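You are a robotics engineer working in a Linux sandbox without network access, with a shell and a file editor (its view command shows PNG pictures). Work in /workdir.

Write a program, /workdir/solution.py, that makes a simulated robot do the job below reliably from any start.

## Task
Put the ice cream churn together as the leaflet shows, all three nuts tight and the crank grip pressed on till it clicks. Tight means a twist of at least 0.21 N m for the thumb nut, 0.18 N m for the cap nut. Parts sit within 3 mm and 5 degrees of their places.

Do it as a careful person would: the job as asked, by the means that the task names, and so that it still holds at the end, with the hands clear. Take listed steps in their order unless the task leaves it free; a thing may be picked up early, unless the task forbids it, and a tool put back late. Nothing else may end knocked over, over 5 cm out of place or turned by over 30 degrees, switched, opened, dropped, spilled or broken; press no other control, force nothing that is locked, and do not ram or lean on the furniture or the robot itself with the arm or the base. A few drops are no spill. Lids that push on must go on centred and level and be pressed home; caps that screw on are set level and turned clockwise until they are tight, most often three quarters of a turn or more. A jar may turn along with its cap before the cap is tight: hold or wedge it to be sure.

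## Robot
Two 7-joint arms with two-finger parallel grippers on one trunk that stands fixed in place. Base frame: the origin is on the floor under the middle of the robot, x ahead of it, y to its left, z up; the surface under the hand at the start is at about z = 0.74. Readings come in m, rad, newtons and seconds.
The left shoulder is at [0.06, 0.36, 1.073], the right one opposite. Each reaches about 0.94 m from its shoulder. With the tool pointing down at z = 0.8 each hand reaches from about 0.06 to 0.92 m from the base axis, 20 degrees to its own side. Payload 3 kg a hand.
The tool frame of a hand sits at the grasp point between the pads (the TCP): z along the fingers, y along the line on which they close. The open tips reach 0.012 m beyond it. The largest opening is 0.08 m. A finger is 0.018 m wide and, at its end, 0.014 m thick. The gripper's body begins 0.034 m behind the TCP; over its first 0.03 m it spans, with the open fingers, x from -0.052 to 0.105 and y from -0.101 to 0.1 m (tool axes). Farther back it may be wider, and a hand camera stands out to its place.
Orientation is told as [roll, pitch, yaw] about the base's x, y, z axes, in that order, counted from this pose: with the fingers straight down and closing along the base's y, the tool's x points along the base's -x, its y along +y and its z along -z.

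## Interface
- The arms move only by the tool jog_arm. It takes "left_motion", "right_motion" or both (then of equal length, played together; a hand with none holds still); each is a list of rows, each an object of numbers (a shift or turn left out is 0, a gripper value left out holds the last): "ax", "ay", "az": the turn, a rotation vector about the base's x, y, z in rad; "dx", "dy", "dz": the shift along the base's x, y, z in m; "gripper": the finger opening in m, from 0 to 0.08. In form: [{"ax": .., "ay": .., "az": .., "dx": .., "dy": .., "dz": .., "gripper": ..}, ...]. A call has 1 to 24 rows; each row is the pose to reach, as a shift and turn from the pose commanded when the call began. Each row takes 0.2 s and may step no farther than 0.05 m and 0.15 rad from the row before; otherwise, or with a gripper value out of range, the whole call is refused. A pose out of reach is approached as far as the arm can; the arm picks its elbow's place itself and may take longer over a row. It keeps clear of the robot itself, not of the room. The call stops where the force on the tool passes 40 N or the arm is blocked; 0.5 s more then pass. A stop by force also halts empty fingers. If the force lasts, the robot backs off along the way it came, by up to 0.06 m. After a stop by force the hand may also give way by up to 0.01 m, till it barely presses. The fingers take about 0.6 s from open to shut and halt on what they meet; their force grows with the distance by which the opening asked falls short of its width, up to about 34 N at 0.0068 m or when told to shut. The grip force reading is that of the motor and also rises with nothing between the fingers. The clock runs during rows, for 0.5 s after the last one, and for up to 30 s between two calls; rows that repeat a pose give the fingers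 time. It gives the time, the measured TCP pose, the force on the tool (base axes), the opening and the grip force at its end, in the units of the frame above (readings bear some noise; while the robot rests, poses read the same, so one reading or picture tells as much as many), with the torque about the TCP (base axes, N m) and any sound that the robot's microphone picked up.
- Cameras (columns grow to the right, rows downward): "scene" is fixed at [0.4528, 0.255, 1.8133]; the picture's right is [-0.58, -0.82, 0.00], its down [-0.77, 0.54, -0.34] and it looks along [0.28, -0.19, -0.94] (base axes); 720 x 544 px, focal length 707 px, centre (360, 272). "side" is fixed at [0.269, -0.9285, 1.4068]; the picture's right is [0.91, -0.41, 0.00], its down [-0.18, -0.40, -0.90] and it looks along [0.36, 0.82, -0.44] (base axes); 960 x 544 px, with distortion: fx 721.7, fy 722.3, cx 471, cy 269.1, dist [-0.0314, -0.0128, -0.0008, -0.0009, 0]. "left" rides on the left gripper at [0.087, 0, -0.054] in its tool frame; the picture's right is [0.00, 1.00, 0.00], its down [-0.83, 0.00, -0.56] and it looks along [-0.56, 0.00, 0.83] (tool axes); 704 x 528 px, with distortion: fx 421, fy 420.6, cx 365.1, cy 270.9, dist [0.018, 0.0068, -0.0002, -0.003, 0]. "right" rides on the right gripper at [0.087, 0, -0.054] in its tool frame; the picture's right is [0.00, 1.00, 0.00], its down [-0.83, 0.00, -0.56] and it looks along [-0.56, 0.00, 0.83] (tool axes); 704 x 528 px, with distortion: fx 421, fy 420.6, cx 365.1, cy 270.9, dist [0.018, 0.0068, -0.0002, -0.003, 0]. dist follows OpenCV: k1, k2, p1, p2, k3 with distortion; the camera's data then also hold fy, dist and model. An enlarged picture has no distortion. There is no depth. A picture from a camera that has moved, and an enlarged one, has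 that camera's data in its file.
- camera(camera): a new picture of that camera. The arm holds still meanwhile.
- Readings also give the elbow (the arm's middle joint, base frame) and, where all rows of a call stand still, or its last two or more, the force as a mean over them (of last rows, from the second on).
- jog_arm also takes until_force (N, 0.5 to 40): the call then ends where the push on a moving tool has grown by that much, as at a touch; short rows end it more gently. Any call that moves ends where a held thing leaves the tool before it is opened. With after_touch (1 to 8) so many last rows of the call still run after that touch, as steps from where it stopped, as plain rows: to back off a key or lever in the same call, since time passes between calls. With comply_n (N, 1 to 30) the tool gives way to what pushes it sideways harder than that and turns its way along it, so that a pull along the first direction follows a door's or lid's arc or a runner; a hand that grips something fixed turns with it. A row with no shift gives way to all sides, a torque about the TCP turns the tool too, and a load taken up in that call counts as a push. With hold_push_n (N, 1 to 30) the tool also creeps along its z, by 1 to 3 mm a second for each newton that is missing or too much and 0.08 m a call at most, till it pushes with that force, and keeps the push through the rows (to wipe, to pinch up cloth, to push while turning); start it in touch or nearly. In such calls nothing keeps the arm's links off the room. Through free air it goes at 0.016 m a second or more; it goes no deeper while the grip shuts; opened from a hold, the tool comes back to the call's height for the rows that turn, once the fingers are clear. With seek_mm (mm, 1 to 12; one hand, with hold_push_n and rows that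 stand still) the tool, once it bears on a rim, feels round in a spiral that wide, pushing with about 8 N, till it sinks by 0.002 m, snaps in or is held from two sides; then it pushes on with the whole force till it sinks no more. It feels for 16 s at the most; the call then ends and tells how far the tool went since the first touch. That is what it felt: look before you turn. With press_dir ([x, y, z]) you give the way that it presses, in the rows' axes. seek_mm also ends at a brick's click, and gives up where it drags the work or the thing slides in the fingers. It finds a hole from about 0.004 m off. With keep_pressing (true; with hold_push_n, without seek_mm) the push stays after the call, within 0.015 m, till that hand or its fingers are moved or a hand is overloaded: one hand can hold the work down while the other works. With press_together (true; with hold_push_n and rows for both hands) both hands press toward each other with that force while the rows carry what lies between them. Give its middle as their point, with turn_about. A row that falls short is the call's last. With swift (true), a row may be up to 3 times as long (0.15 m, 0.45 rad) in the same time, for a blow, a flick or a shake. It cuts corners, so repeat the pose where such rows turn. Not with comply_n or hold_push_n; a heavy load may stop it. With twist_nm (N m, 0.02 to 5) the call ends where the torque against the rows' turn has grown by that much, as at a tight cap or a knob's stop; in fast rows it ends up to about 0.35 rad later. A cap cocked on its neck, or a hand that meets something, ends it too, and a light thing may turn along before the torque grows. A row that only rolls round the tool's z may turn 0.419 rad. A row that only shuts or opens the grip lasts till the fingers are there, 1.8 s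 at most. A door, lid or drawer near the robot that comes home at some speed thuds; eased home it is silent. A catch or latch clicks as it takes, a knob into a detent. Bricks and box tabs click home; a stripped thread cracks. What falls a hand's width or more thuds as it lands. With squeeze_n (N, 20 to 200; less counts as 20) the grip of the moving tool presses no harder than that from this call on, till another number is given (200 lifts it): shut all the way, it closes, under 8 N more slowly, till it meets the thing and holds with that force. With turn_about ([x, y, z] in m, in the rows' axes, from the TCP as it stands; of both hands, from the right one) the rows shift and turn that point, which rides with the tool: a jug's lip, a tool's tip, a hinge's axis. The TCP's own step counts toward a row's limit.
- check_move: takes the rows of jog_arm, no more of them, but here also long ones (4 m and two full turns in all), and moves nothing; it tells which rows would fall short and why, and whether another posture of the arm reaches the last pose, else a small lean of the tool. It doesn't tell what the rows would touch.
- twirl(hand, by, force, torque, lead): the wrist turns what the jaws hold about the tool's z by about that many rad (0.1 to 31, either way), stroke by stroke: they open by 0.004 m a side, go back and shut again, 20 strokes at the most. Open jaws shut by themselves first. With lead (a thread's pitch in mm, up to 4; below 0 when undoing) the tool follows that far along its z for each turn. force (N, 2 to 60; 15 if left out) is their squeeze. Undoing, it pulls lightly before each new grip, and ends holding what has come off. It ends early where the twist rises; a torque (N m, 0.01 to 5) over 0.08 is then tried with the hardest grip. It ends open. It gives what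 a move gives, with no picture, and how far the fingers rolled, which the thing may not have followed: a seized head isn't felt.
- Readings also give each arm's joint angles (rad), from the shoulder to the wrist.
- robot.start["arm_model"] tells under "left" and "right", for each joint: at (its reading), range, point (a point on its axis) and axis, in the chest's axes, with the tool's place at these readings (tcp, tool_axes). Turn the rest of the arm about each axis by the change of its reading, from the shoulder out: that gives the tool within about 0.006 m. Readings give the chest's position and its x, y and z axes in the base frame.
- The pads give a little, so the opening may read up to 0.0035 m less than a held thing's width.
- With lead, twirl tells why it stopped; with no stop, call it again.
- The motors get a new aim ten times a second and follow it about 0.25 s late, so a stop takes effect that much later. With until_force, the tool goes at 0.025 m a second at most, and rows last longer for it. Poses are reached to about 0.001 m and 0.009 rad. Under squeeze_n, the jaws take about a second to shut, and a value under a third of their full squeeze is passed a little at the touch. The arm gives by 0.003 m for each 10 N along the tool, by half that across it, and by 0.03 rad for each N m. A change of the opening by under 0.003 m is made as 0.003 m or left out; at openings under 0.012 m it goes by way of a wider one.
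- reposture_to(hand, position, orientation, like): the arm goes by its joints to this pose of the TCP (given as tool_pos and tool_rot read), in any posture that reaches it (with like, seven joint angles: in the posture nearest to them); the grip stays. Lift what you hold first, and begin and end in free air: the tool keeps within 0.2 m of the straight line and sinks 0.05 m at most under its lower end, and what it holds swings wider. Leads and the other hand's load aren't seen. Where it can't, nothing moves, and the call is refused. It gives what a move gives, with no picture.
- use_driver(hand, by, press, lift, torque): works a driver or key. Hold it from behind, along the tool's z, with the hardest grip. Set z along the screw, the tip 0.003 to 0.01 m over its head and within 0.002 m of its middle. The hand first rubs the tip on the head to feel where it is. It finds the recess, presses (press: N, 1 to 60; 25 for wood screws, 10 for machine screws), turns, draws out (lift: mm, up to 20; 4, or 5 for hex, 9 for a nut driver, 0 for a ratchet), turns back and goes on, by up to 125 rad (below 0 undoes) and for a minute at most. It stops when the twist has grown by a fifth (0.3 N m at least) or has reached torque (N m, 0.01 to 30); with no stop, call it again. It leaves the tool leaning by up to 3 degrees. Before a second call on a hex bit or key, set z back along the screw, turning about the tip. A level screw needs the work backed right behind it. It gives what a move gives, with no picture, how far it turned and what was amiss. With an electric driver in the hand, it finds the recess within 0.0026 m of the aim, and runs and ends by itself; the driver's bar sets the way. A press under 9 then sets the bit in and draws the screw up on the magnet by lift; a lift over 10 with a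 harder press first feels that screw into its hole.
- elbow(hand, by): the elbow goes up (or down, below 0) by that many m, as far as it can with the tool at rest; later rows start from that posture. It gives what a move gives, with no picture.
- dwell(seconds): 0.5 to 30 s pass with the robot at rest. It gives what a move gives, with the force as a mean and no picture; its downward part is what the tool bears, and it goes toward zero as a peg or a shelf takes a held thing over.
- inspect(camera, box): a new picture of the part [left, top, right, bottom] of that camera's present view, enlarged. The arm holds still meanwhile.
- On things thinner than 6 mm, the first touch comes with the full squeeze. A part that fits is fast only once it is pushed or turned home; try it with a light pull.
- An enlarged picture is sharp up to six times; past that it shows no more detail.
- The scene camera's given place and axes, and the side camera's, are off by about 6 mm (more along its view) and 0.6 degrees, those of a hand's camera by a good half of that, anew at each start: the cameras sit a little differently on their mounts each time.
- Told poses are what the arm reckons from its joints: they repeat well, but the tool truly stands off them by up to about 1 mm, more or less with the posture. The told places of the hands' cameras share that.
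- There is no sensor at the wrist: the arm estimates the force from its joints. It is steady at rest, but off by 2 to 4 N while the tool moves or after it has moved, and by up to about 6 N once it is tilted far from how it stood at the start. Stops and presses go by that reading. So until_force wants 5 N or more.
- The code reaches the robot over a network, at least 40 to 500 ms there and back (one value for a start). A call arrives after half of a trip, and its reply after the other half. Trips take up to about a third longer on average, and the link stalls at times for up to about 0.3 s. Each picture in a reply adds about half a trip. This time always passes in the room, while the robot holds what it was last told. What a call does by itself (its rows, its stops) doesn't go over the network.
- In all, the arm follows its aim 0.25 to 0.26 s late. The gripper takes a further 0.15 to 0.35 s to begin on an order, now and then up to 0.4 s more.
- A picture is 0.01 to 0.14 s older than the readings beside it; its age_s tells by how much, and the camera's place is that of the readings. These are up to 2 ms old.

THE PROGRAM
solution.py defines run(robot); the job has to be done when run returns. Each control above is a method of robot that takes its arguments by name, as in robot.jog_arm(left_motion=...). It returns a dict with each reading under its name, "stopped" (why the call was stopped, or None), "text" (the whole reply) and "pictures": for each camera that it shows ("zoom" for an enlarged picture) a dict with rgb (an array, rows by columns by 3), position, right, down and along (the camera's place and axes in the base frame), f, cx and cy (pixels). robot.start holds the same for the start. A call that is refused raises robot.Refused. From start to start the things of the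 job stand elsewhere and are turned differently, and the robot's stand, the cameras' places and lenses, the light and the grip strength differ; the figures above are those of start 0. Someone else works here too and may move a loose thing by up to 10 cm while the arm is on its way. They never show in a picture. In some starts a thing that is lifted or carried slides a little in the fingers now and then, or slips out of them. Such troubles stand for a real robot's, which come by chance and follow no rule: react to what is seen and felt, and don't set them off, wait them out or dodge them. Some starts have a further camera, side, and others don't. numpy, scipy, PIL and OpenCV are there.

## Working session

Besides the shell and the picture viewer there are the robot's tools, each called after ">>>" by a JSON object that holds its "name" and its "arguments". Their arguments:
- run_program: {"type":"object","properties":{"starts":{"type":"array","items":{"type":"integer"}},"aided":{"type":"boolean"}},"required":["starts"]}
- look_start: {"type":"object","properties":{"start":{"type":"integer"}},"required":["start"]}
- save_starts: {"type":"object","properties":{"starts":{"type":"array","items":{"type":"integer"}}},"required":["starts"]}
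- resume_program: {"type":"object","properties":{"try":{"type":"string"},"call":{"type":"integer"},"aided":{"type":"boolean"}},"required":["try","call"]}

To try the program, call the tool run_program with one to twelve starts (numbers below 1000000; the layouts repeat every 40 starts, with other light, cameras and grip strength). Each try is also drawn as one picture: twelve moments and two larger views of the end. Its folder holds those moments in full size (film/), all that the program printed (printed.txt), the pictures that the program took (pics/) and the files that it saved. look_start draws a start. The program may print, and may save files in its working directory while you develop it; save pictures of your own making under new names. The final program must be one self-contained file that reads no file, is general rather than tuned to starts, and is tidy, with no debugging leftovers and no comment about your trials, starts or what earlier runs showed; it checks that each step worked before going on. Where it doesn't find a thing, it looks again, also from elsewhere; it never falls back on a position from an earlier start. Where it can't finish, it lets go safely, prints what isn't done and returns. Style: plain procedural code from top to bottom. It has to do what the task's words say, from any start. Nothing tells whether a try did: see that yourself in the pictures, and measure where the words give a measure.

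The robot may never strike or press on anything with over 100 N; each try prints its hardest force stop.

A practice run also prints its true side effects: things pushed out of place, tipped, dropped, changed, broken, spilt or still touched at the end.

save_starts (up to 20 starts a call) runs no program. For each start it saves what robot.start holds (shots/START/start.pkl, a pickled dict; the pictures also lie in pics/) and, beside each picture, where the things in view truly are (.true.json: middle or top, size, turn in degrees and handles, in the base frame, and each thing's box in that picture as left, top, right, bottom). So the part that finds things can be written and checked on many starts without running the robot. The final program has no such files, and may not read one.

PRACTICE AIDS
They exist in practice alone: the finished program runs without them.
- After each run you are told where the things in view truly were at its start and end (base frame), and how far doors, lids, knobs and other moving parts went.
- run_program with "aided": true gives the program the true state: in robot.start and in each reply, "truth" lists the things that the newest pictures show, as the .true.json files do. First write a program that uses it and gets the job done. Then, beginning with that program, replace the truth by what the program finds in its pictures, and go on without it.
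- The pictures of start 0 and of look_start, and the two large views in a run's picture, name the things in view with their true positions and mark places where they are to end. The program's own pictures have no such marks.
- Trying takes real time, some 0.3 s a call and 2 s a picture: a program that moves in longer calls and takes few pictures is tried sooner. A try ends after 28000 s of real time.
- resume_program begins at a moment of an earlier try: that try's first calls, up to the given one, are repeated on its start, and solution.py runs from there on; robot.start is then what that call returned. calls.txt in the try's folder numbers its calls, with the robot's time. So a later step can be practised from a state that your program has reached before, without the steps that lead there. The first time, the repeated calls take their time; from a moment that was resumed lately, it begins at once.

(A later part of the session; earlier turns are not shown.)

>>> {"name": "run_program", "arguments": {"starts": [90,91,92,93,94,95,96,97,98,99,100,101], "aided": true}}

```text
start 90: the program ran to its end; ended at 1302 s after 483 calls; force stops 0; side effects: none; picture: runs/052_start90/film.png
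truly, at the start (base frame, m): churn tub middle [0.765, 0.136, 0.821], turned -95.0 degrees; churn canister middle [0.667, 0.329, 0.79], turned -60.0 degrees; dasher middle [0.835, 0.324, 0.82], turned -106.0 degrees; canister lid middle [0.624, 0.467, 0.753], turned -80.0 degrees; churn bridge middle [0.702, -0.028, 0.746], turned -7.0 degrees; churn crank middle [0.878, -0.039, 0.758], turned -87.0 degrees; thumb nut middle [0.602, -0.091, 0.747], turned -89.0 degrees; thumb nut middle [0.663, -0.147, 0.747], turned -55.0 degrees; cap nut middle [0.727, -0.102, 0.75], turned -111.0 degrees; crank grip middle [0.827, -0.198, 0.763], turned -84.0 degrees; dasher stand middle [0.835, 0.324, 0.751], turned -106.0 degrees
truly, at the end (base frame, m): churn tub middle [0.763, 0.134, 0.821], turned -97.0 degrees; churn canister middle [0.764, 0.133, 0.804], turned 8.0 degrees; dasher middle [0.764, 0.133, 0.834], turned -98.0 degrees; canister lid middle [0.764, 0.133, 0.859], turned -145.0 degrees; churn bridge middle [0.764, 0.133, 0.882], turned -97.0 degrees; churn crank middle [0.737, 0.137, 0.908], turned 173.0 degrees; thumb nut middle [0.751, 0.039, 0.895], turned -171.0 degrees; thumb nut middle [0.775, 0.229, 0.895], turned -38.0 degrees; cap nut middle [0.763, 0.133, 0.911], turned -161.0 degrees; crank grip middle [0.708, 0.14, 0.923], turned 175.0 degrees; jar lid middle [0.676, -0.705, 0.76], turned -90.0 degrees
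173.1 t0.0]  ERR(0.6 -0.3 -1.1) 0.1
482 t1298 turn -0.13 
The churn is put together.
                                                                                                                                                                                                                                                                                                                                                                                                                                                                                                                                                                                                                                                                                                                                                                                                                                                                                                                                                                                                                                                                                                                                                                                                                                                
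END 9 seated

start 91: the program ran to its end; ended at 1414 s after 544 calls; force stops 0; side effects: none; picture: runs/052_start91/film.png
truly, at the start (base frame, m): churn tub middle [0.795, 0.133, 0.821], turned -86.0 degrees; churn canister middle [0.617, 0.29, 0.79], turned -67.0 degrees; dasher middle [0.813, 0.342, 0.82], turned -51.0 degrees; canister lid middle [0.794, 0.484, 0.753], turned -104.0 degrees; churn bridge middle [0.731, -0.038, 0.746], turned -2.0 degrees; churn crank middle [0.826, -0.124, 0.758], turned -96.0 degrees; thumb nut middle [0.622, -0.114, 0.747], turned -85.0 degrees; thumb nut middle [0.641, -0.183, 0.747], turned -106.0 degrees; cap nut middle [0.735, -0.106, 0.75], turned -100.0 degrees; crank grip middle [0.692, -0.194, 0.763], turned -60.0 degrees
truly, at the end (base frame, m): churn tub middle [0.763, 0.133, 0.821], turned -92.0 degrees; churn canister middle [0.764, 0.134, 0.804], turned -145.0 degrees; dasher middle [0.763, 0.134, 0.834], turned -92.0 degrees; canister lid middle [0.764, 0.133, 0.859], turned -166.0 degrees; churn bridge middle [0.764, 0.133, 0.882], turned -92.0 degrees; churn crank middle [0.736, 0.134, 0.908], turned 178.0 degrees; thumb nut middle [0.766, 0.229, 0.895], turned -150.0 degrees; thumb nut middle [0.759, 0.037, 0.895], turned -4.0 degrees; cap nut middle [0.763, 0.133, 0.911], turned -159.0 degrees; crank grip middle [0.707, 0.135, 0.924], turned -150.0 degrees; jar lid middle [0.676, -0.705, 0.76], turned -90.0 degrees; dasher stand middle [0.813, 0.342, 0.751], turned -51.0 degrees
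178.3 t0.0]  ERR(0.5 0.4 -0.3) 0.3
543 t1410 turn 0.0392 
The churn is put together.
                                                                                                                                                                                                                                                                                                                                                                                                                                                                                                                                                                                                                                                                                                                                                                                                                                                                                                                                                                                                                                                                                                                                                                                                                                                
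END 9 seated

start 92: the program ran to its end; ended at 2073 s after 689 calls; force stops 0; side effects: ch grip on the floor; picture: runs/052_start92/film.png
truly, at the start (base frame, m): churn tub middle [0.735, 0.16, 0.821], turned -87.0 degrees; churn canister middle [0.624, 0.347, 0.79], turned -103.0 degrees; dasher middle [0.776, 0.338, 0.82], turned -102.0 degrees; canister lid middle [0.754, 0.47, 0.753], turned -69.0 degrees; churn bridge middle [0.678, -0.05, 0.746], turned -1.0 degrees; churn crank middle [0.799, -0.174, 0.758], turned -93.0 degrees; thumb nut middle [0.607, -0.107, 0.747], turned -92.0 degrees; thumb nut middle [0.636, -0.196, 0.747], turned -74.0 degrees; cap nut middle [0.711, -0.116, 0.75], turned -96.0 degrees; crank grip middle [0.7, -0.185, 0.763], turned -114.0 degrees; dasher stand middle [0.776, 0.338, 0.751], turned -102.0 degrees
truly, at the end (base frame, m): churn tub middle [0.736, 0.158, 0.821], turned -89.0 degrees; churn canister middle [0.737, 0.158, 0.804], turned 180.0 degrees; dasher middle [0.736, 0.158, 0.834], turned -69.0 degrees; canister lid middle [0.737, 0.158, 0.86], turned -136.0 degrees; churn bridge middle [0.736, 0.159, 0.882], turned -88.0 degrees; churn crank middle [0.711, 0.147, 0.908], turned -158.0 degrees; thumb nut middle [0.738, 0.062, 0.895], turned -166.0 degrees; thumb nut middle [0.734, 0.254, 0.895], turned -93.0 degrees; cap nut middle [0.735, 0.158, 0.911], turned 169.0 degrees; crank grip middle [0.489, 0.117, 0.012], turned -23.0 degrees; dasher stand middle [0.776, 0.338, 0.751], turned -102.0 degrees; jar lid middle [0.676, -0.705, 0.76], turned -90.0 degrees
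ip: the grip is nowhere to be seen
Not done: press on the grip; set the crank square
                                                                                                                                                                                                                                                                                                                                                                                                                                                                                                                                                                                                                                                                                                                                                                                                                                                                                                                                                                                                                                                                                                                                                                                                                                                
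END 8 seated

start 93: the program ran to its end; ended at 1374 s after 486 calls; force stops 0; side effects: none; picture: runs/052_start93/film.png
truly, at the start (base frame, m): churn tub middle [0.732, 0.153, 0.821], turned -92.0 degrees; churn canister middle [0.634, 0.351, 0.79], turned -103.0 degrees; dasher middle [0.764, 0.351, 0.82], turned -103.0 degrees; canister lid middle [0.735, 0.509, 0.753], turned -100.0 degrees; churn bridge middle [0.753, -0.002, 0.746], turned 1.0 degrees; churn crank middle [0.784, -0.176, 0.758], turned -86.0 degrees; thumb nut middle [0.631, -0.07, 0.747], turned -71.0 degrees; thumb nut middle [0.576, -0.055, 0.747], turned -57.0 degrees; cap nut middle [0.73, -0.064, 0.75], turned -91.0 degrees; crank grip middle [0.84, -0.154, 0.763], turned -69.0 degrees; dasher stand middle [0.764, 0.351, 0.751], turned -103.0 degrees
truly, at the end (base frame, m): churn tub middle [0.763, 0.173, 0.821], turned -88.0 degrees; churn canister middle [0.764, 0.172, 0.804], turned -178.0 degrees; dasher middle [0.764, 0.172, 0.834], turned -89.0 degrees; canister lid middle [0.764, 0.172, 0.859], turned -160.0 degrees; churn bridge middle [0.764, 0.172, 0.882], turned 93.0 degrees; churn crank middle [0.736, 0.171, 0.908], turned -178.0 degrees; thumb nut middle [0.767, 0.077, 0.895], turned -106.0 degrees; thumb nut middle [0.76, 0.269, 0.895], turned -46.0 degrees; cap nut middle [0.763, 0.172, 0.911], turned -147.0 degrees; crank grip middle [0.707, 0.17, 0.923], turned -82.0 degrees; dasher stand middle [0.763, 0.351, 0.751], turned -103.0 degrees; jar lid middle [0.676, -0.705, 0.76], turned -90.0 degrees
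178.2 t0.0]  ERR(0.5 0.2 -1.4) -0.2
485 t1370 turn -0.32 
The churn is put together.
                                                                                                                                                                                                                                                                                                                                                                                                                                                                                                                                                                                                                                                                                                                                                                                                                                                                                                                                                                                                                                                                                                                                                                                                                                                
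END 9 seated

start 94: the program ran to its end; ended at 1367 s after 501 calls; force stops 0; side effects: none; picture: runs/052_start94/film.png
truly, at the start (base frame, m): churn tub middle [0.749, 0.157, 0.821], turned -85.0 degrees; churn canister middle [0.673, 0.349, 0.79], turned -77.0 degrees; dasher middle [0.848, 0.374, 0.82], turned -95.0 degrees; canister lid middle [0.808, 0.501, 0.753], turned -114.0 degrees; churn bridge middle [0.738, -0.026, 0.746], turned -13.0 degrees; churn crank middle [0.795, -0.185, 0.758], turned -78.0 degrees; thumb nut middle [0.596, -0.123, 0.747], turned -82.0 degrees; thumb nut middle [0.688, -0.146, 0.747], turned -97.0 degrees; cap nut middle [0.763, -0.106, 0.75], turned -83.0 degrees; crank grip middle [0.609, -0.18, 0.763], turned -126.0 degrees
truly, at the end (base frame, m): churn tub middle [0.768, 0.171, 0.821], turned -87.0 degrees; churn canister middle [0.769, 0.171, 0.804], turned -13.0 degrees; dasher middle [0.769, 0.171, 0.834], turned -88.0 degrees; canister lid middle [0.769, 0.171, 0.86], turned -171.0 degrees; churn bridge middle [0.769, 0.171, 0.882], turned -87.0 degrees; churn crank middle [0.742, 0.17, 0.908], turned -177.0 degrees; thumb nut middle [0.773, 0.076, 0.895], turned -59.0 degrees; thumb nut middle [0.763, 0.267, 0.895], turned -164.0 degrees; cap nut middle [0.768, 0.171, 0.911], turned 144.0 degrees; crank grip middle [0.713, 0.168, 0.923], turned 155.0 degrees; jar lid middle [0.676, -0.705, 0.76], turned -90.0 degrees
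.6 t0.0]  ERR(0.4 -0.5 -0.9) -0.6
500 t1364 turn -0.0177 
The churn is put together.
                                                                                                                                                                                                                                                                                                                                                                                                                                                                                                                                                                                                                                                                                                                                                                                                                                                                                                                                                                                                                                                                                                                                                                                                                                                
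END 9 seated

start 95: the program ran to its end; ended at 1483 s after 579 calls; force stops 0; side effects: none; picture: runs/052_start95/film.png
truly, at the start (base frame, m): churn tub middle [0.71, 0.166, 0.821], turned -87.0 degrees; churn canister middle [0.676, 0.349, 0.79], turned -83.0 degrees; dasher middle [0.84, 0.364, 0.82], turned -91.0 degrees; canister lid middle [0.668, 0.509, 0.753], turned -56.0 degrees; churn bridge middle [0.678, -0.008, 0.746], turned -10.0 degrees; churn crank middle [0.811, -0.125, 0.758], turned -62.0 degrees; thumb nut middle [0.585, -0.11, 0.747], turned -116.0 degrees; thumb nut middle [0.61, -0.181, 0.747], turned -82.0 degrees; cap nut middle [0.686, -0.119, 0.75], turned -117.0 degrees; crank grip middle [0.699, -0.219, 0.763], turned -81.0 degrees
truly, at the end (base frame, m): churn tub middle [0.73, 0.177, 0.821], turned -81.0 degrees; churn canister middle [0.731, 0.176, 0.804], turned -88.0 degrees; dasher middle [0.73, 0.176, 0.834], turned -83.0 degrees; canister lid middle [0.731, 0.176, 0.86], turned -54.0 degrees; churn bridge middle [0.73, 0.176, 0.882], turned -81.0 degrees; churn crank middle [0.703, 0.172, 0.908], turned -171.0 degrees; thumb nut middle [0.745, 0.082, 0.895], turned -114.0 degrees; thumb nut middle [0.715, 0.271, 0.895], turned -159.0 degrees; cap nut middle [0.729, 0.176, 0.911], turned -98.0 degrees; crank grip middle [0.674, 0.168, 0.923], turned -160.0 degrees; jar lid middle [0.676, -0.705, 0.76], turned -90.0 degrees
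71.7 t0.0]  ERR(-0.4 -0.4 -1.1) -0.7
578 t1479 turn 0.12 
The churn is put together.
                                                                                                                                                                                                                                                                                                                                                                                                                                                                                                                                                                                                                                                                                                                                                                                                                                                                                                                                                                                                                                                                                                                                                                                                                                                
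END 9 seated

start 96: the program ran to its end; ended at 1725 s after 607 calls; force stops 0; side effects: none; picture: runs/052_start96/film.png
truly, at the start (base frame, m): churn tub middle [0.772, 0.144, 0.821], turned -81.0 degrees; churn canister middle [0.679, 0.331, 0.79], turned -98.0 degrees; dasher middle [0.796, 0.335, 0.82], turned -80.0 degrees; canister lid middle [0.773, 0.513, 0.753], turned -122.0 degrees; churn bridge middle [0.706, -0.023, 0.746], turned 0.0 degrees; churn crank middle [0.909, -0.122, 0.758], turned -95.0 degrees; thumb nut middle [0.617, -0.076, 0.747], turned -71.0 degrees; thumb nut middle [0.698, -0.225, 0.747], turned -93.0 degrees; cap nut middle [0.807, -0.11, 0.75], turned -59.0 degrees; crank grip middle [0.726, -0.145, 0.763], turned -88.0 degrees; dasher stand middle [0.796, 0.335, 0.751], turned -80.0 degrees
truly, at the end (base frame, m): churn tub middle [0.762, 0.143, 0.821], turned -84.0 degrees; churn canister middle [0.763, 0.143, 0.804], turned -32.0 degrees; dasher middle [0.763, 0.142, 0.834], turned -86.0 degrees; canister lid middle [0.763, 0.142, 0.86], turned -176.0 degrees; churn bridge middle [0.763, 0.142, 0.882], turned -84.0 degrees; churn crank middle [0.735, 0.14, 0.908], turned -175.0 degrees; thumb nut middle [0.772, 0.047, 0.895], turned -72.0 degrees; thumb nut middle [0.753, 0.238, 0.895], turned -169.0 degrees; cap nut middle [0.762, 0.142, 0.911], turned -96.0 degrees; crank grip middle [0.706, 0.138, 0.923], turned -68.0 degrees; dasher stand middle [0.796, 0.335, 0.751], turned -80.0 degrees; jar lid middle [0.676, -0.705, 0.76], turned -90.0 degrees
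175.1 t0.0]  ERR(1.1 0.9 -1.0) -0.1
606 t1720 turn -0.25 
The churn is put together.
                                                                                                                                                                                                                                                                                                                                                                                                                                                                                                                                                                                                                                                                                                                                                                                                                                                                                                                                                                                                                                                                                                                                                                                                                                                
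END 9 seated

start 97: the program ran to its end; ended at 1951 s after 689 calls; force stops 0; side effects: none; picture: runs/052_start97/film.png
truly, at the start (base frame, m): churn tub middle [0.751, 0.143, 0.821], turned -90.0 degrees; churn canister middle [0.62, 0.322, 0.79], turned -104.0 degrees; dasher middle [0.78, 0.342, 0.82], turned -109.0 degrees; canister lid middle [0.698, 0.481, 0.753], turned -101.0 degrees; churn bridge middle [0.721, -0.021, 0.746], turned 8.0 degrees; churn crank middle [0.796, -0.161, 0.758], turned -76.0 degrees; thumb nut middle [0.643, -0.097, 0.747], turned -102.0 degrees; thumb nut middle [0.618, -0.197, 0.747], turned -107.0 degrees; cap nut middle [0.719, -0.122, 0.75], turned -68.0 degrees; crank grip middle [0.741, -0.229, 0.763], turned -113.0 degrees; dasher stand middle [0.78, 0.342, 0.751], turned -109.0 degrees
truly, at the end (base frame, m): churn tub middle [0.75, 0.142, 0.821], turned -92.0 degrees; churn canister middle [0.751, 0.141, 0.804], turned 179.0 degrees; dasher middle [0.75, 0.141, 0.834], turned -91.0 degrees; canister lid middle [0.751, 0.141, 0.859], turned -166.0 degrees; churn bridge middle [0.75, 0.141, 0.882], turned 88.0 degrees; churn crank middle [0.723, 0.142, 0.908], turned 179.0 degrees; thumb nut middle [0.746, 0.046, 0.895], turned 133.0 degrees; thumb nut middle [0.754, 0.238, 0.895], turned -110.0 degrees; cap nut middle [0.749, 0.141, 0.911], turned 102.0 degrees; crank grip middle [0.694, 0.142, 0.923], turned -25.0 degrees; dasher stand middle [0.78, 0.342, 0.751], turned -109.0 degrees; jar lid middle [0.676, -0.705, 0.76], turned -90.0 degrees
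78.7 t0.0]  ERR(0.4 -0.6 -0.5) -0.3
688 t1947 turn -0.73 
The churn is put together.
                                                                                                                                                                                                                                                                                                                                                                                                                                                                                                                                                                                                                                                                                                                                                                                                                                                                                                                                                                                                                                                                                                                                                                                                                                                
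END 9 seated

start 98: the program ran to its end; ended at 1714 s after 552 calls; force stops 0; side effects: none; picture: runs/052_start98/film.png
truly, at the start (base frame, m): churn tub middle [0.757, 0.14, 0.821], turned -83.0 degrees; churn canister middle [0.608, 0.367, 0.79], turned -78.0 degrees; dasher middle [0.787, 0.353, 0.82], turned -72.0 degrees; canister lid middle [0.706, 0.516, 0.753], turned -116.0 degrees; churn bridge middle [0.697, -0.021, 0.746], turned -6.0 degrees; churn crank middle [0.88, -0.141, 0.758], turned -110.0 degrees; thumb nut middle [0.677, -0.095, 0.747], turned -94.0 degrees; thumb nut middle [0.599, -0.125, 0.747], turned -88.0 degrees; cap nut middle [0.733, -0.119, 0.75], turned -113.0 degrees; crank grip middle [0.784, -0.1, 0.763], turned -87.0 degrees; dasher stand middle [0.787, 0.353, 0.751], turned -72.0 degrees
truly, at the end (base frame, m): churn tub middle [0.757, 0.141, 0.821], turned -83.0 degrees; churn canister middle [0.758, 0.14, 0.804], turned -146.0 degrees; dasher middle [0.758, 0.14, 0.834], turned -84.0 degrees; canister lid middle [0.758, 0.14, 0.859], turned -140.0 degrees; churn bridge middle [0.757, 0.14, 0.882], turned -83.0 degrees; churn crank middle [0.73, 0.137, 0.908], turned -173.0 degrees; thumb nut middle [0.746, 0.236, 0.895], turned -159.0 degrees; thumb nut middle [0.769, 0.045, 0.895], turned -180.0 degrees; cap nut middle [0.757, 0.14, 0.911], turned 175.0 degrees; crank grip middle [0.701, 0.134, 0.923], turned -98.0 degrees; dasher stand middle [0.787, 0.353, 0.751], turned -72.0 degrees; jar lid middle [0.676, -0.705, 0.76], turned -90.0 degrees
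73.8 t0.0]  ERR(0.9 -0.3 -0.5) -0.8
551 t1710 turn -0.20 
The churn is put together.
                                                                                                                                                                                                                                                                                                                                                                                                                                                                                                                                                                                                                                                                                                                                                                                                                                                                                                                                                                                                                                                                                                                                                                                                                                                
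END 9 seated

start 99: the program ran to its end; ended at 1387 s after 486 calls; force stops 0; side effects: none; picture: runs/052_start99/film.png
truly, at the start (base frame, m): churn tub middle [0.748, 0.15, 0.821], turned -72.0 degrees; churn canister middle [0.678, 0.351, 0.79], turned -73.0 degrees; dasher middle [0.833, 0.35, 0.82], turned -85.0 degrees; canister lid middle [0.673, 0.509, 0.753], turned -73.0 degrees; churn bridge middle [0.684, -0.026, 0.746], turned -6.0 degrees; churn crank middle [0.864, -0.059, 0.758], turned -112.0 degrees; thumb nut middle [0.612, -0.1, 0.747], turned -84.0 degrees; thumb nut middle [0.635, -0.17, 0.747], turned -80.0 degrees; cap nut middle [0.661, -0.112, 0.75], turned -55.0 degrees; crank grip middle [0.739, -0.205, 0.763], turned -121.0 degrees; dasher stand middle [0.833, 0.35, 0.751], turned -85.0 degrees
truly, at the end (base frame, m): churn tub middle [0.745, 0.151, 0.821], turned -74.0 degrees; churn canister middle [0.746, 0.152, 0.804], turned -177.0 degrees; dasher middle [0.745, 0.152, 0.834], turned -78.0 degrees; canister lid middle [0.746, 0.152, 0.859], turned -131.0 degrees; churn bridge middle [0.745, 0.152, 0.882], turned -74.0 degrees; churn crank middle [0.72, 0.144, 0.908], turned -163.0 degrees; thumb nut middle [0.772, 0.059, 0.895], turned -105.0 degrees; thumb nut middle [0.718, 0.243, 0.895], turned -152.0 degrees; cap nut middle [0.745, 0.151, 0.911], turned -87.0 degrees; crank grip middle [0.692, 0.136, 0.923], turned 173.0 degrees; jar lid middle [0.676, -0.705, 0.76], turned -90.0 degrees
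64.1 t0.0]  ERR(-0.3 -1.3 -0.7) -1.1
485 t1384 turn 0.43 
The churn is put together.
                                                                                                                                                                                                                                                                                                                                                                                                                                                                                                                                                                                                                                                                                                                                                                                                                                                                                                                                                                                                                                                                                                                                                                                                                                                
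END 9 seated

start 100: the program ran to its end; ended at 449 s after 192 calls; force stops 0; side effects: none; picture: runs/052_start100/film.png
truly, at the start (base frame, m): churn tub middle [0.738, 0.134, 0.821], turned -79.0 degrees; churn canister middle [0.635, 0.331, 0.79], turned -100.0 degrees; dasher middle [0.88, 0.335, 0.82], turned -95.0 degrees; canister lid middle [0.824, 0.462, 0.753], turned -121.0 degrees; churn bridge middle [0.78, -0.041, 0.746], turned -1.0 degrees; churn crank middle [0.885, -0.125, 0.758], turned -97.0 degrees; thumb nut middle [0.569, -0.07, 0.747], turned -94.0 degrees; thumb nut middle [0.677, -0.208, 0.747], turned -113.0 degrees; cap nut middle [0.646, -0.112, 0.75], turned -75.0 degrees; crank grip middle [0.714, -0.15, 0.763], turned -116.0 degrees
truly, at the end (base frame, m): churn tub middle [0.698, 0.142, 0.821], turned -83.0 degrees; churn canister middle [0.699, 0.142, 0.804], turned 147.0 degrees; dasher middle [0.88, 0.335, 0.82], turned -95.0 degrees; canister lid middle [0.824, 0.462, 0.753], turned -121.0 degrees; churn bridge middle [0.78, -0.041, 0.746], turned -1.0 degrees; churn crank middle [0.774, -0.242, 0.759], turned -57.0 degrees; thumb nut middle [0.569, -0.07, 0.747], turned -94.0 degrees; thumb nut middle [0.677, -0.208, 0.747], turned -113.0 degrees; cap nut middle [0.646, -0.112, 0.75], turned -75.0 degrees; crank grip middle [0.714, -0.15, 0.763], turned -116.0 degrees; jar lid middle [0.676, -0.705, 0.76], turned -90.0 degrees
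 nut; put on the crank; tighten the cap nut; press on the grip; set the crank square
                                                                                                                                                                                                                                                                                                                                                                                                                                                                                                                                                                                                                                                                                                                                                                                                                                                                                                                                                                                                                                                                                                                                                                                                                                                
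END 1 seated

start 101: the program ran to its end; ended at 489 s after 238 calls; force stops 0; side effects: none; picture: runs/052_start101/film.png
truly, at the start (base frame, m): churn tub middle [0.785, 0.145, 0.821], turned -78.0 degrees; churn canister middle [0.606, 0.312, 0.79], turned -82.0 degrees; dasher middle [0.854, 0.357, 0.82], turned -87.0 degrees; canister lid middle [0.707, 0.508, 0.753], turned -80.0 degrees; churn bridge middle [0.749, -0.029, 0.746], turned 10.0 degrees; churn crank middle [0.858, -0.126, 0.758], turned -128.0 degrees; thumb nut middle [0.592, -0.064, 0.747], turned -66.0 degrees; thumb nut middle [0.671, -0.105, 0.747], turned -104.0 degrees; cap nut middle [0.78, -0.13, 0.75], turned -69.0 degrees; crank grip middle [0.691, -0.189, 0.763], turned -74.0 degrees
truly, at the end (base frame, m): churn tub middle [0.762, 0.155, 0.821], turned -84.0 degrees; churn canister middle [0.761, 0.154, 0.804], turned -166.0 degrees; dasher middle [0.761, 0.154, 0.834], turned -84.0 degrees; canister lid middle [0.762, 0.154, 0.859], turned -134.0 degrees; churn bridge middle [0.787, 0.023, 0.746], turned 11.0 degrees; churn crank middle [0.777, -0.198, 0.759], turned -47.0 degrees; thumb nut middle [0.6, -0.141, 0.747], turned -67.0 degrees; thumb nut middle [0.639, -0.16, 0.747], turned -104.0 degrees; cap nut middle [0.78, -0.13, 0.75], turned -69.0 degrees; crank grip middle [0.691, -0.189, 0.763], turned -74.0 degrees; jar lid middle [0.676, -0.705, 0.76], turned -90.0 degrees
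 nut; put on the crank; tighten the cap nut; press on the grip; set the crank square
                                                                                                                                                                                                                                                                                                                                                                                                                                                                                                                                                                                                                                                                                                                                                                                                                                                                                                                                                                                                                                                                                                                                                                                                                                                
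END 3 seated
```

```bash
cd /workdir; for r in runs/052_*; do echo "--- $r"; grep -E "Setback|EVENT truth" $r/printed.txt | cut -c1-150 | head -14; done
```

```text
--- runs/052_start100
Setback while trying to seat the dasher: neither hand can get at the dasher
Setback while trying to seat the dasher: neither hand can get at the dasher
Setback while trying to seat the dasher: neither hand can get at the dasher
Setback while trying to seat the dasher: neither hand can get at the dasher
Setback while trying to seat the dasher: neither hand can get at the dasher
Setback while trying to seat the dasher: neither hand can get at the dasher
--- runs/052_start101
Setback while trying to lay on the bridge: the fingers did not get hold of the bridge
Setback while trying to lay on the bridge: neither hand can get at the bridge
Setback while trying to lay on the bridge: neither hand can get at the bridge
Setback while trying to lay on the bridge: neither hand can get at the bridge
Setback while trying to lay on the bridge: neither hand can get at the bridge
Setback while trying to lay on the bridge: neither hand can get at the bridge
--- runs/052_start90
--- runs/052_start91
--- runs/052_start92
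Setback while trying to lay on the bridge: the bridge slipped out of the fingers
  EVENT truth bridge [0.678, -0.048, 0.746] yaw -1.0 tilt 0 [0.74, 0.752]
Setback while trying to tighten the second thumb nut: the second nut slipped out of the fingers
  EVENT truth second nut [0.739, 0.062, 0.895] yaw -166.0 tilt 0 [0.888, 0.903]
  EVENT truth second nut [0.642, -0.129, 0.747] yaw -55.0 tilt 0 [0.74, 0.755]
Setback while trying to tighten the second thumb nut: the second nut slipped out of the fingers
  EVENT truth second nut [0.739, 0.062, 0.895] yaw -166.0 tilt 0 [0.888, 0.903]
  EVENT truth second nut [0.634, -0.138, 0.747] yaw -58.0 tilt 0 [0.74, 0.755]
Setback while trying to press on the grip: the grip slipped out of the fingers
  EVENT truth grip [0.489, 0.116, 0.012] yaw -24.0 tilt 86 [-0.005, 0.029]
Setback while trying to press on the grip: the grip does not click home
Setback while trying to press on the grip: the grip does not click home
Setback while trying to press on the grip: the grip does not click home
Setback while trying to press on the grip: the grip does not click home
--- runs/052_start93
--- runs/052_start94
--- runs/052_start95
Setback while trying to press on the lid: the lid slipped out of the fingers
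  EVENT truth lid [0.706, 0.333, 0.753] yaw -93.0 tilt 0 [0.74, 0.765]
Setback while trying to tighten the first thumb nut: the first nut slipped out of the fingers
  EVENT truth first nut [0.585, -0.109, 0.747] yaw -116.0 tilt 0 [0.74, 0.755]
  EVENT truth first nut [0.61, -0.181, 0.747] yaw -82.0 tilt 0 [0.74, 0.755]
--- runs/052_start96
Setback while trying to put on the crank: the crank slipped out of the fingers
  EVENT truth crank [0.675, -0.094, 0.759] yaw -106.0 tilt 0 [0.74, 0.777]
Setback while trying to press on the grip: the grip is nowhere to be seen
--- runs/052_start97
Setback while trying to press on the lid: the lid slipped out of the fingers
  EVENT truth lid [0.698, 0.482, 0.753] yaw -103.0 tilt 0 [0.74, 0.765]
Setback while trying to tighten the first thumb nut: the first nut slipped out of the fingers
  EVENT truth first nut [0.691, -0.036, 0.747] yaw -114.0 tilt 0 [0.74, 0.755]
  EVENT truth first nut [0.618, -0.197, 0.747] yaw -107.0 tilt 0 [0.74, 0.755]
Setback while trying to tighten the first thumb nut: the first nut slipped out of the fingers
  EVENT truth first nut [0.691, -0.035, 0.747] yaw -114.0 tilt 0 [0.74, 0.755]
  EVENT truth first nut [0.618, -0.197, 0.747] yaw -107.0 tilt 0 [0.74, 0.755]
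Setback while trying to press on the grip: the grip slipped out of the fingers
  EVENT truth grip [0.668, -0.125, 0.752] yaw 0.0 tilt 87 [0.733, 0.771]
Setback while trying to press on the grip: the grip slipped out of the fingers
  EVENT truth grip [0.737, -0.163, 0.752] yaw -31.0 tilt 87 [0.735, 0.769]
--- runs/052_start98
--- runs/052_start99
```

```bash
cd /workdir; grep -v "  near" runs/052_start100/printed.txt | head -60 | cut -c1-180
```

```text
0 t0 == find the parts 
3 t5 calibrate left 0.71 
5 t7 find tub 0.65 [739.2 135.0 740.0 y102.0 t0.0] all=0.65  ERR(1.2 1.0 -0.0) 1.0
5 t7 find bridge 0.68 [777.7 -38.1 740.0 y178.7 t0.0] all=0.68  ERR(-2.3 2.9 -0.0) -0.3
5 t7 find canister 0.79 [636.6 329.8 740.0 y0.0 t0.0] all=0.79  ERR(1.6 -1.2 -0.0)
5 t7 find lid 0.64 [824.6 461.5 740.0 y0.0 t0.0] all=0.64  ERR(0.6 -0.5 -0.0)
5 t7 find dasher 0.47 [880.3 334.9 744.0 y82.9 t0.0] all=0.47  ERR(0.3 -0.1 -0.0) -2.1
5 t7 find crank 0.64 [884.9 -94.5 740.0 y-97.2 t0.0] all=0.64  ERR(-3.2 4.7 0.0) -0.2
5 t7 find first nut 0.79 [571.2 -66.6 740.0 y55.1 t0.0] all=0.79  ERR(2.2 3.4 -0.0) -0.9
5 t7 find second nut 0.70 [676.8 -202.0 740.0 y-23.0 t0.0] all=0.70  ERR(-0.2 6.0 0.0) -0.0
5 t7 find cap nut 0.61 [646.9 -107.5 740.0 y15.9 t0.0] all=0.61  ERR(0.9 4.5 -0.0) 0.9
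5 t7 find grip 0.72 [715.5 -145.9 740.0 y-0.0 t0.0] all=0.72  ERR(1.5 4.1 -0.0)
8 t20 calibrate right 0.73 
10 t22 find dasher 0.57 [948.4 -165.2 744.0 y-7.8 t0.0] all=0.57  ERR(68.4 -500.2 -0.0) 87.2
10 t22 == place the tub 
14 t30 close tub 0.64 [739.6 135.6 740.0 y-78.4 t0.0] off=(0.4 0.6 -0.0) all=0.64  ERR(1.6 1.6 -0.0) 0.6
14 t30 plan tub tub 2.73 [699.6 145.6 740.0 y-78.4 t0.0] shift=(-40.0 10.0 0.0)  ERR(-38.4 11.6 -0.0) 0.6
17 t39 close tub 0.71 [737.4 132.5 740.0 y-76.8 t0.0] off=(-2.2 -3.0 -0.0) all=0.71  ERR(-0.6 -1.5 -0.0) 2.2
23 t49 pick tub 0.0103 [737.4 132.5 740.0 y-76.8 t0.0] hand=left cost=0.17 lean=0.0000 x=-0.0208  ERR(-0.6 -1.5 -0.0) 2.2
30 t61 close tub 0.68 [700.7 142.5 740.0 y-83.1 t0.0] off=(0.5 0.9 -0.0) all=0.68  ERR(2.7 0.5 -0.0) -0.1
30 t61 plan tub tub 0.58 [700.7 142.5 740.0 y-83.1 t0.0] shift=(0.0 0.0 0.0)  ERR(2.7 0.5 -0.0) -0.1
30 t61 == seat the canister 
33 t68 close canister 0.56 [635.2 334.2 740.0 y0.0 t0.0] off=(-1.3 4.4 -0.0) all=0.56  ERR(0.2 3.2 -0.0)
39 t77 pick canister 0.0040 [635.2 334.2 740.0 y0.0 t0.0] hand=left cost=-0.24 lean=0.0000 x=-0.0113  ERR(0.2 3.2 -0.0)
43 t86 held canister 0.80 [702.4 139.7 855.2 y-112.8 t0.4] off=(-0.2 0.8 0.2) turn=(-7.7 -4.2 -1.0)  ERR(-0.6 -3.3 -2.8)
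44 t86 track tub 0.69 [697.5 138.9 740.0 y-83.1 t0.0] off=(-3.2 -3.6 -0.0)  ERR(-0.5 -3.1 -0.0) -0.1
53 t106 slide canister [700.0 142.9 762.9 y-113.0 t0.4] short=0.0087 force=(1.1 -1.3 0.4)  ERR(-3.0 -0.1 -95.1)
59 t113 slide canister [699.8 141.2 762.3 y-113.1 t0.2] short=0.0082 force=(-1.0 -0.1 -1.3)  ERR(-3.2 -1.8 -95.7)
64 t119 slide canister [700.8 140.9 762.7 y-113.0 t0.3] short=0.0085 force=(-0.7 1.0 -1.3)  ERR(-2.2 -2.1 -95.3)
70 t126 slide canister [700.8 141.6 763.2 y-113.0 t0.3] short=0.0091 force=(0.2 -0.7 -0.8)  ERR(-2.2 -1.4 -94.8)
76 t133 slide canister [700.9 143.4 763.8 y-112.6 t0.1] short=0.0097 force=(0.1 -0.5 -0.7)  ERR(-2.1 0.4 -94.2)
81 t140 slide canister [699.1 143.1 762.6 y-112.7 t0.4] short=0.0084 force=(-0.9 -1.2 -2.8)  ERR(-3.9 0.1 -95.4)
87 t148 slide canister [698.9 141.5 754.1 y-112.9 t0.2] short=-0.0000 force=(-1.7 -1.1 -1.2)  ERR(-4.1 -1.5 -103.9)
90 t151 confirm canister 0.58 [701.5 141.2 754.0 y-112.9 t0.0] off=(0.8 -1.4 -0.0)  ERR(2.5 -0.8 -0.0)
90 t151 == seat the dasher 
94 t157 close tub 0.69 [700.6 142.3 740.0 y-83.3 t0.0] off=(-0.1 -0.2 -0.0) all=0.69  ERR(2.6 0.3 -0.0) -0.3
94 t157 plan move dasher inf None None 
94 t157 plan move crank 5.09 right [760.0 -220.0 740.0 y-56.9 t0.0]  ERR(-128.2 -120.8 0.0) 40.1
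99 t170 close crank 0.89 [888.3 -99.7 740.0 y-96.7 t0.0] off=(2.8 -6.5 -0.0) all=0.89  ERR(0.2 -0.5 -0.0) 0.3
105 t179 pick crank 0.0070 [888.3 -99.7 740.0 y-96.7 t0.0] hand=right cost=4.24 lean=0.90 x=0.0547  ERR(0.2 -0.5 -0.0) 0.3
108 t185 held crank 0.83 [761.1 -218.9 758.1 y-56.8 t1.2] off=(-2.5 -0.1 2.1) turn=(9.7 16.2 10.0)  ERR(0.3 0.3 -1.9) 0.2
112 t193 plan move dasher inf None None 
Setback while trying to seat the dasher: neither hand can get at the dasher
112 t193 == seat the dasher 
119 t209 close tub 0.65 [700.3 142.4 740.0 y-83.3 t0.0] off=(-0.2 0.1 -0.0) all=0.65  ERR(2.3 0.4 -0.0) -0.3
121 t212 find dasher 0.30 [883.6 338.5 746.9 y112.1 t90.0] all=0.18 0.30 0.27 0.26  ERR(3.6 3.5 2.9) 27.1
124 t232 find dasher 0.57 [948.3 -165.4 744.0 y-7.5 t0.0] all=0.57 0.14 0.22 0.20  ERR(68.3 -500.4 -0.0) 87.5
127 t241 close dasher 0.45 [970.7 -170.1 744.5 y173.5 t6.4] off=(22.4 -4.7 0.5) all=0.26 0.45  ERR(90.7 -505.1 0.5) 88.5
131 t252 close tub 0.60 [700.2 142.6 740.0 y-83.3 t0.0] off=(-0.2 0.2 -0.0) all=0.60  ERR(2.2 0.6 -0.0) -0.3
131 t252 plan move dasher inf None None 
Setback while trying to seat the dasher: neither hand can get at the dasher
131 t252 == seat the dasher 
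134 t254 close tub 0.62 [700.3 142.6 740.0 y-83.2 t0.0] off=(0.2 -0.1 -0.0) all=0.62  ERR(2.3 0.6 -0.0) -0.2
136 t258 find dasher 0.30 [872.9 336.1 778.1 y110.9 t76.4] all=0.26 0.29 0.28 0.30  ERR(-7.1 1.1 34.1) 25.9
139 t278 find dasher 0.56 [948.0 -165.3 744.0 y-7.4 t0.0] all=0.56 0.16 0.22 0.20  ERR(68.0 -500.3 -0.0) 87.6
142 t287 close dasher 0.44 [970.6 -170.3 744.4 y-6.6 t6.3] off=(22.7 -5.0 0.4) all=0.28 0.44  ERR(90.6 -505.3 0.4) 88.4
146 t299 close tub 0.61 [700.1 142.8 740.0 y-83.3 t0.0] off=(-0.2 0.2 -0.0) all=0.61  ERR(2.1 0.8 -0.0) -0.3
146 t299 plan move dasher inf None None 
Setback while trying to seat the dasher: neither hand can get at the dasher
146 t299 == seat the dasher 
```

```bash
cd /workdir; grep -v "  near" runs/052_start101/printed.txt | awk '/== lay on the bridge/{f=1} f' | head -44 | cut -c1-180; grep -E "find bridge|plan tub|near bridge" runs/052_start101/printed.txt | head -8 | cut -c1-180
```

```text
111 t231 == lay on the bridge 
114 t236 close tub 0.60 [761.9 155.2 740.0 y-84.4 t0.0] off=(-0.5 0.2 -0.0) all=0.60  ERR(-0.1 0.2 0.0) -0.4
117 t241 close bridge 0.76 [749.9 -28.9 740.0 y9.6 t0.0] off=(0.9 -0.4 -0.0) all=0.76  ERR(0.9 0.1 -0.0) -0.4
120 t249 pick bridge 0.0000 [749.9 -28.9 740.0 y9.6 t0.0] hand=left cost=0.95 lean=0.0000 x=-0.0500  ERR(0.9 0.1 -0.0) -0.4
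Setback while trying to lay on the bridge: the fingers did not get hold of the bridge
122 t251 == lay on the bridge 
127 t258 close tub 0.57 [762.5 156.0 740.0 y-84.5 t0.0] off=(0.6 0.8 0.0) all=0.57  ERR(0.5 1.0 0.0) -0.5
129 t262 find bridge 0.62 [785.7 22.4 740.0 y10.5 t0.0] all=0.62  ERR(-1.3 -0.6 -0.0) -0.5
132 t268 close bridge 0.86 [786.6 23.9 740.0 y10.4 t0.0] off=(1.0 1.5 -0.0) all=0.86 0.86  ERR(-0.4 0.9 -0.0) -0.6
135 t274 close tub 0.58 [762.5 154.8 740.0 y-83.9 t0.0] off=(0.0 -1.2 0.0) all=0.58  ERR(0.5 -0.2 0.0) 0.1
135 t274 plan move bridge inf None None 
135 t274 plan move second nut 0.86 left [640.0 -160.0 740.0 y46.2 t0.0]  ERR(-31.0 -55.0 0.0) 0.2
138 t284 close second nut 0.91 [671.2 -105.4 740.0 y46.2 t0.0] off=(0.3 -1.1 -0.0) all=0.91 0.91 0.58  ERR(0.2 -0.4 -0.0) 0.2
142 t296 pick second nut 0.0278 [671.2 -105.4 740.0 y46.2 t0.0] hand=left cost=0.12 lean=0.15 x=0.0000  ERR(0.2 -0.4 -0.0) 0.2
145 t300 held second nut 0.79 [640.4 -159.9 759.5 y45.8 t0.0] off=(0.1 0.0 0.5) turn=(-3.7 -0.4 0.8)  ERR(0.4 -0.9 -0.5) -0.2
150 t311 plan move bridge inf None None 
150 t311 plan move first nut 0.55 left [600.0 -140.0 740.0 y23.6 t0.0]  ERR(-40.0 19.0 -20.0) -22.4
153 t318 close first nut 0.88 [591.9 -63.9 740.0 y23.8 t0.0] off=(-0.9 0.3 -0.0) all=0.88 0.88 0.41 0.37  ERR(-0.1 0.1 -0.0) -0.2
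159 t332 pick first nut 0.0278 [591.9 -63.9 740.0 y23.8 t0.0] hand=left cost=-0.33 lean=0.0000 x=0.0000  ERR(-0.1 0.1 -0.0) -0.2
162 t336 held first nut 0.77 [600.1 -140.6 760.1 y23.6 t0.9] off=(-0.1 0.2 0.1) turn=(9.0 4.8 0.1)  ERR(-0.9 0.4 0.1) 0.6
167 t346 plan move bridge inf None None 
167 t346 plan move crank 3.01 right [760.0 -180.0 740.0 y-48.3 t0.0]  ERR(-114.0 -74.5 0.0) 79.7
171 t357 calibrate right 0.71 
174 t362 close crank 0.75 [871.7 -106.5 740.0 y-128.1 t0.0] off=(0.2 0.6 -0.0) all=0.75 0.75  ERR(-2.3 -0.9 -0.0) -0.1
180 t376 pick crank 0.0079 [871.7 -106.5 740.0 y-128.1 t0.0] hand=right cost=1.91 lean=0.30 x=0.0547  ERR(-2.3 -0.9 -0.0) -0.1
184 t384 held crank 0.64 [760.2 -179.1 761.8 y-48.7 t0.9] off=(-0.1 0.1 0.0) turn=(-3.3 -13.2 1.6)  ERR(0.6 -1.4 0.8) -0.7
189 t394 plan move bridge inf None None 
Setback while trying to lay on the bridge: neither hand can get at the bridge
189 t394 == lay on the bridge 
196 t408 close tub 0.57 [762.5 155.7 740.0 y-84.3 t0.0] off=(0.0 0.9 -0.0) all=0.57  ERR(0.5 0.7 0.0) -0.3
198 t412 find bridge 0.62 [785.6 22.3 740.0 y10.5 t0.0] all=0.62  ERR(-1.4 -0.7 -0.0) -0.5
201 t418 close bridge 0.86 [786.5 23.8 740.0 y10.4 t0.0] off=(0.9 1.6 -0.0) all=0.86 0.86  ERR(-0.5 0.8 -0.0) -0.6
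204 t423 close tub 0.59 [762.5 154.7 740.0 y-83.9 t0.0] off=(-0.0 -1.0 -0.0) all=0.59  ERR(0.5 -0.3 0.0) 0.1
204 t423 plan move bridge inf None None 
Setback while trying to lay on the bridge: neither hand can get at the bridge
204 t423 == lay on the bridge 
207 t427 close tub 0.56 [762.4 154.7 740.0 y-83.9 t0.0] off=(-0.1 -0.0 -0.0) all=0.56  ERR(0.4 -0.3 0.0) 0.1
209 t432 find bridge 0.62 [785.9 22.2 740.0 y10.5 t0.0] all=0.62  ERR(-1.1 -0.8 -0.0) -0.5
212 t437 close bridge 0.86 [786.3 24.0 740.0 y10.4 t0.0] off=(0.4 1.7 -0.0) all=0.86 0.86  ERR(-0.7 1.0 -0.0) -0.6
215 t443 close tub 0.57 [762.3 154.9 740.0 y-84.0 t0.0] off=(-0.1 0.2 0.0) all=0.57  ERR(0.3 -0.1 0.0) 0.0
215 t443 plan move bridge inf None None 
Setback while trying to lay on the bridge: neither hand can get at the bridge
215 t443 == lay on the bridge 
218 t447 close tub 0.54 [762.4 155.2 740.0 y-84.1 t0.0] off=(0.1 0.3 -0.0) all=0.54  ERR(0.4 0.2 0.0) -0.1
5 t8 find bridge 0.90 [747.9 -29.8 740.0 y9.8 t0.0] all=0.90  ERR(-1.1 -0.8 -0.0) -0.2
8 t17 plan tub tub 1.51 [765.1 165.2 740.0 y-78.2 t0.0] shift=(-20.0 20.0 0.0)  ERR(-19.9 20.2 0.0) -0.2
21 t46 plan tub tub 0.0000 [762.3 156.1 740.0 y-84.6 t0.0] shift=(0.0 0.0 0.0)  ERR(0.3 1.1 0.0) -0.6
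47 t102   near bridge 0.93 [749.0 -28.5 740.0 y9.8 t0.0]  ERR(-0.0 0.5 -0.0) -0.2
114 t236   near bridge 0.92 [749.1 -28.5 740.0 y9.8 t0.0]  ERR(0.1 0.5 -0.0) -0.2
129 t262 find bridge 0.62 [785.7 22.4 740.0 y10.5 t0.0] all=0.62  ERR(-1.3 -0.6 -0.0) -0.5
135 t274   near bridge 0.90 [786.1 23.5 740.0 y10.5 t0.0]  ERR(-0.9 0.5 -0.0) -0.5
198 t412 find bridge 0.62 [785.6 22.3 740.0 y10.5 t0.0] all=0.62  ERR(-1.4 -0.7 -0.0) -0.5
```

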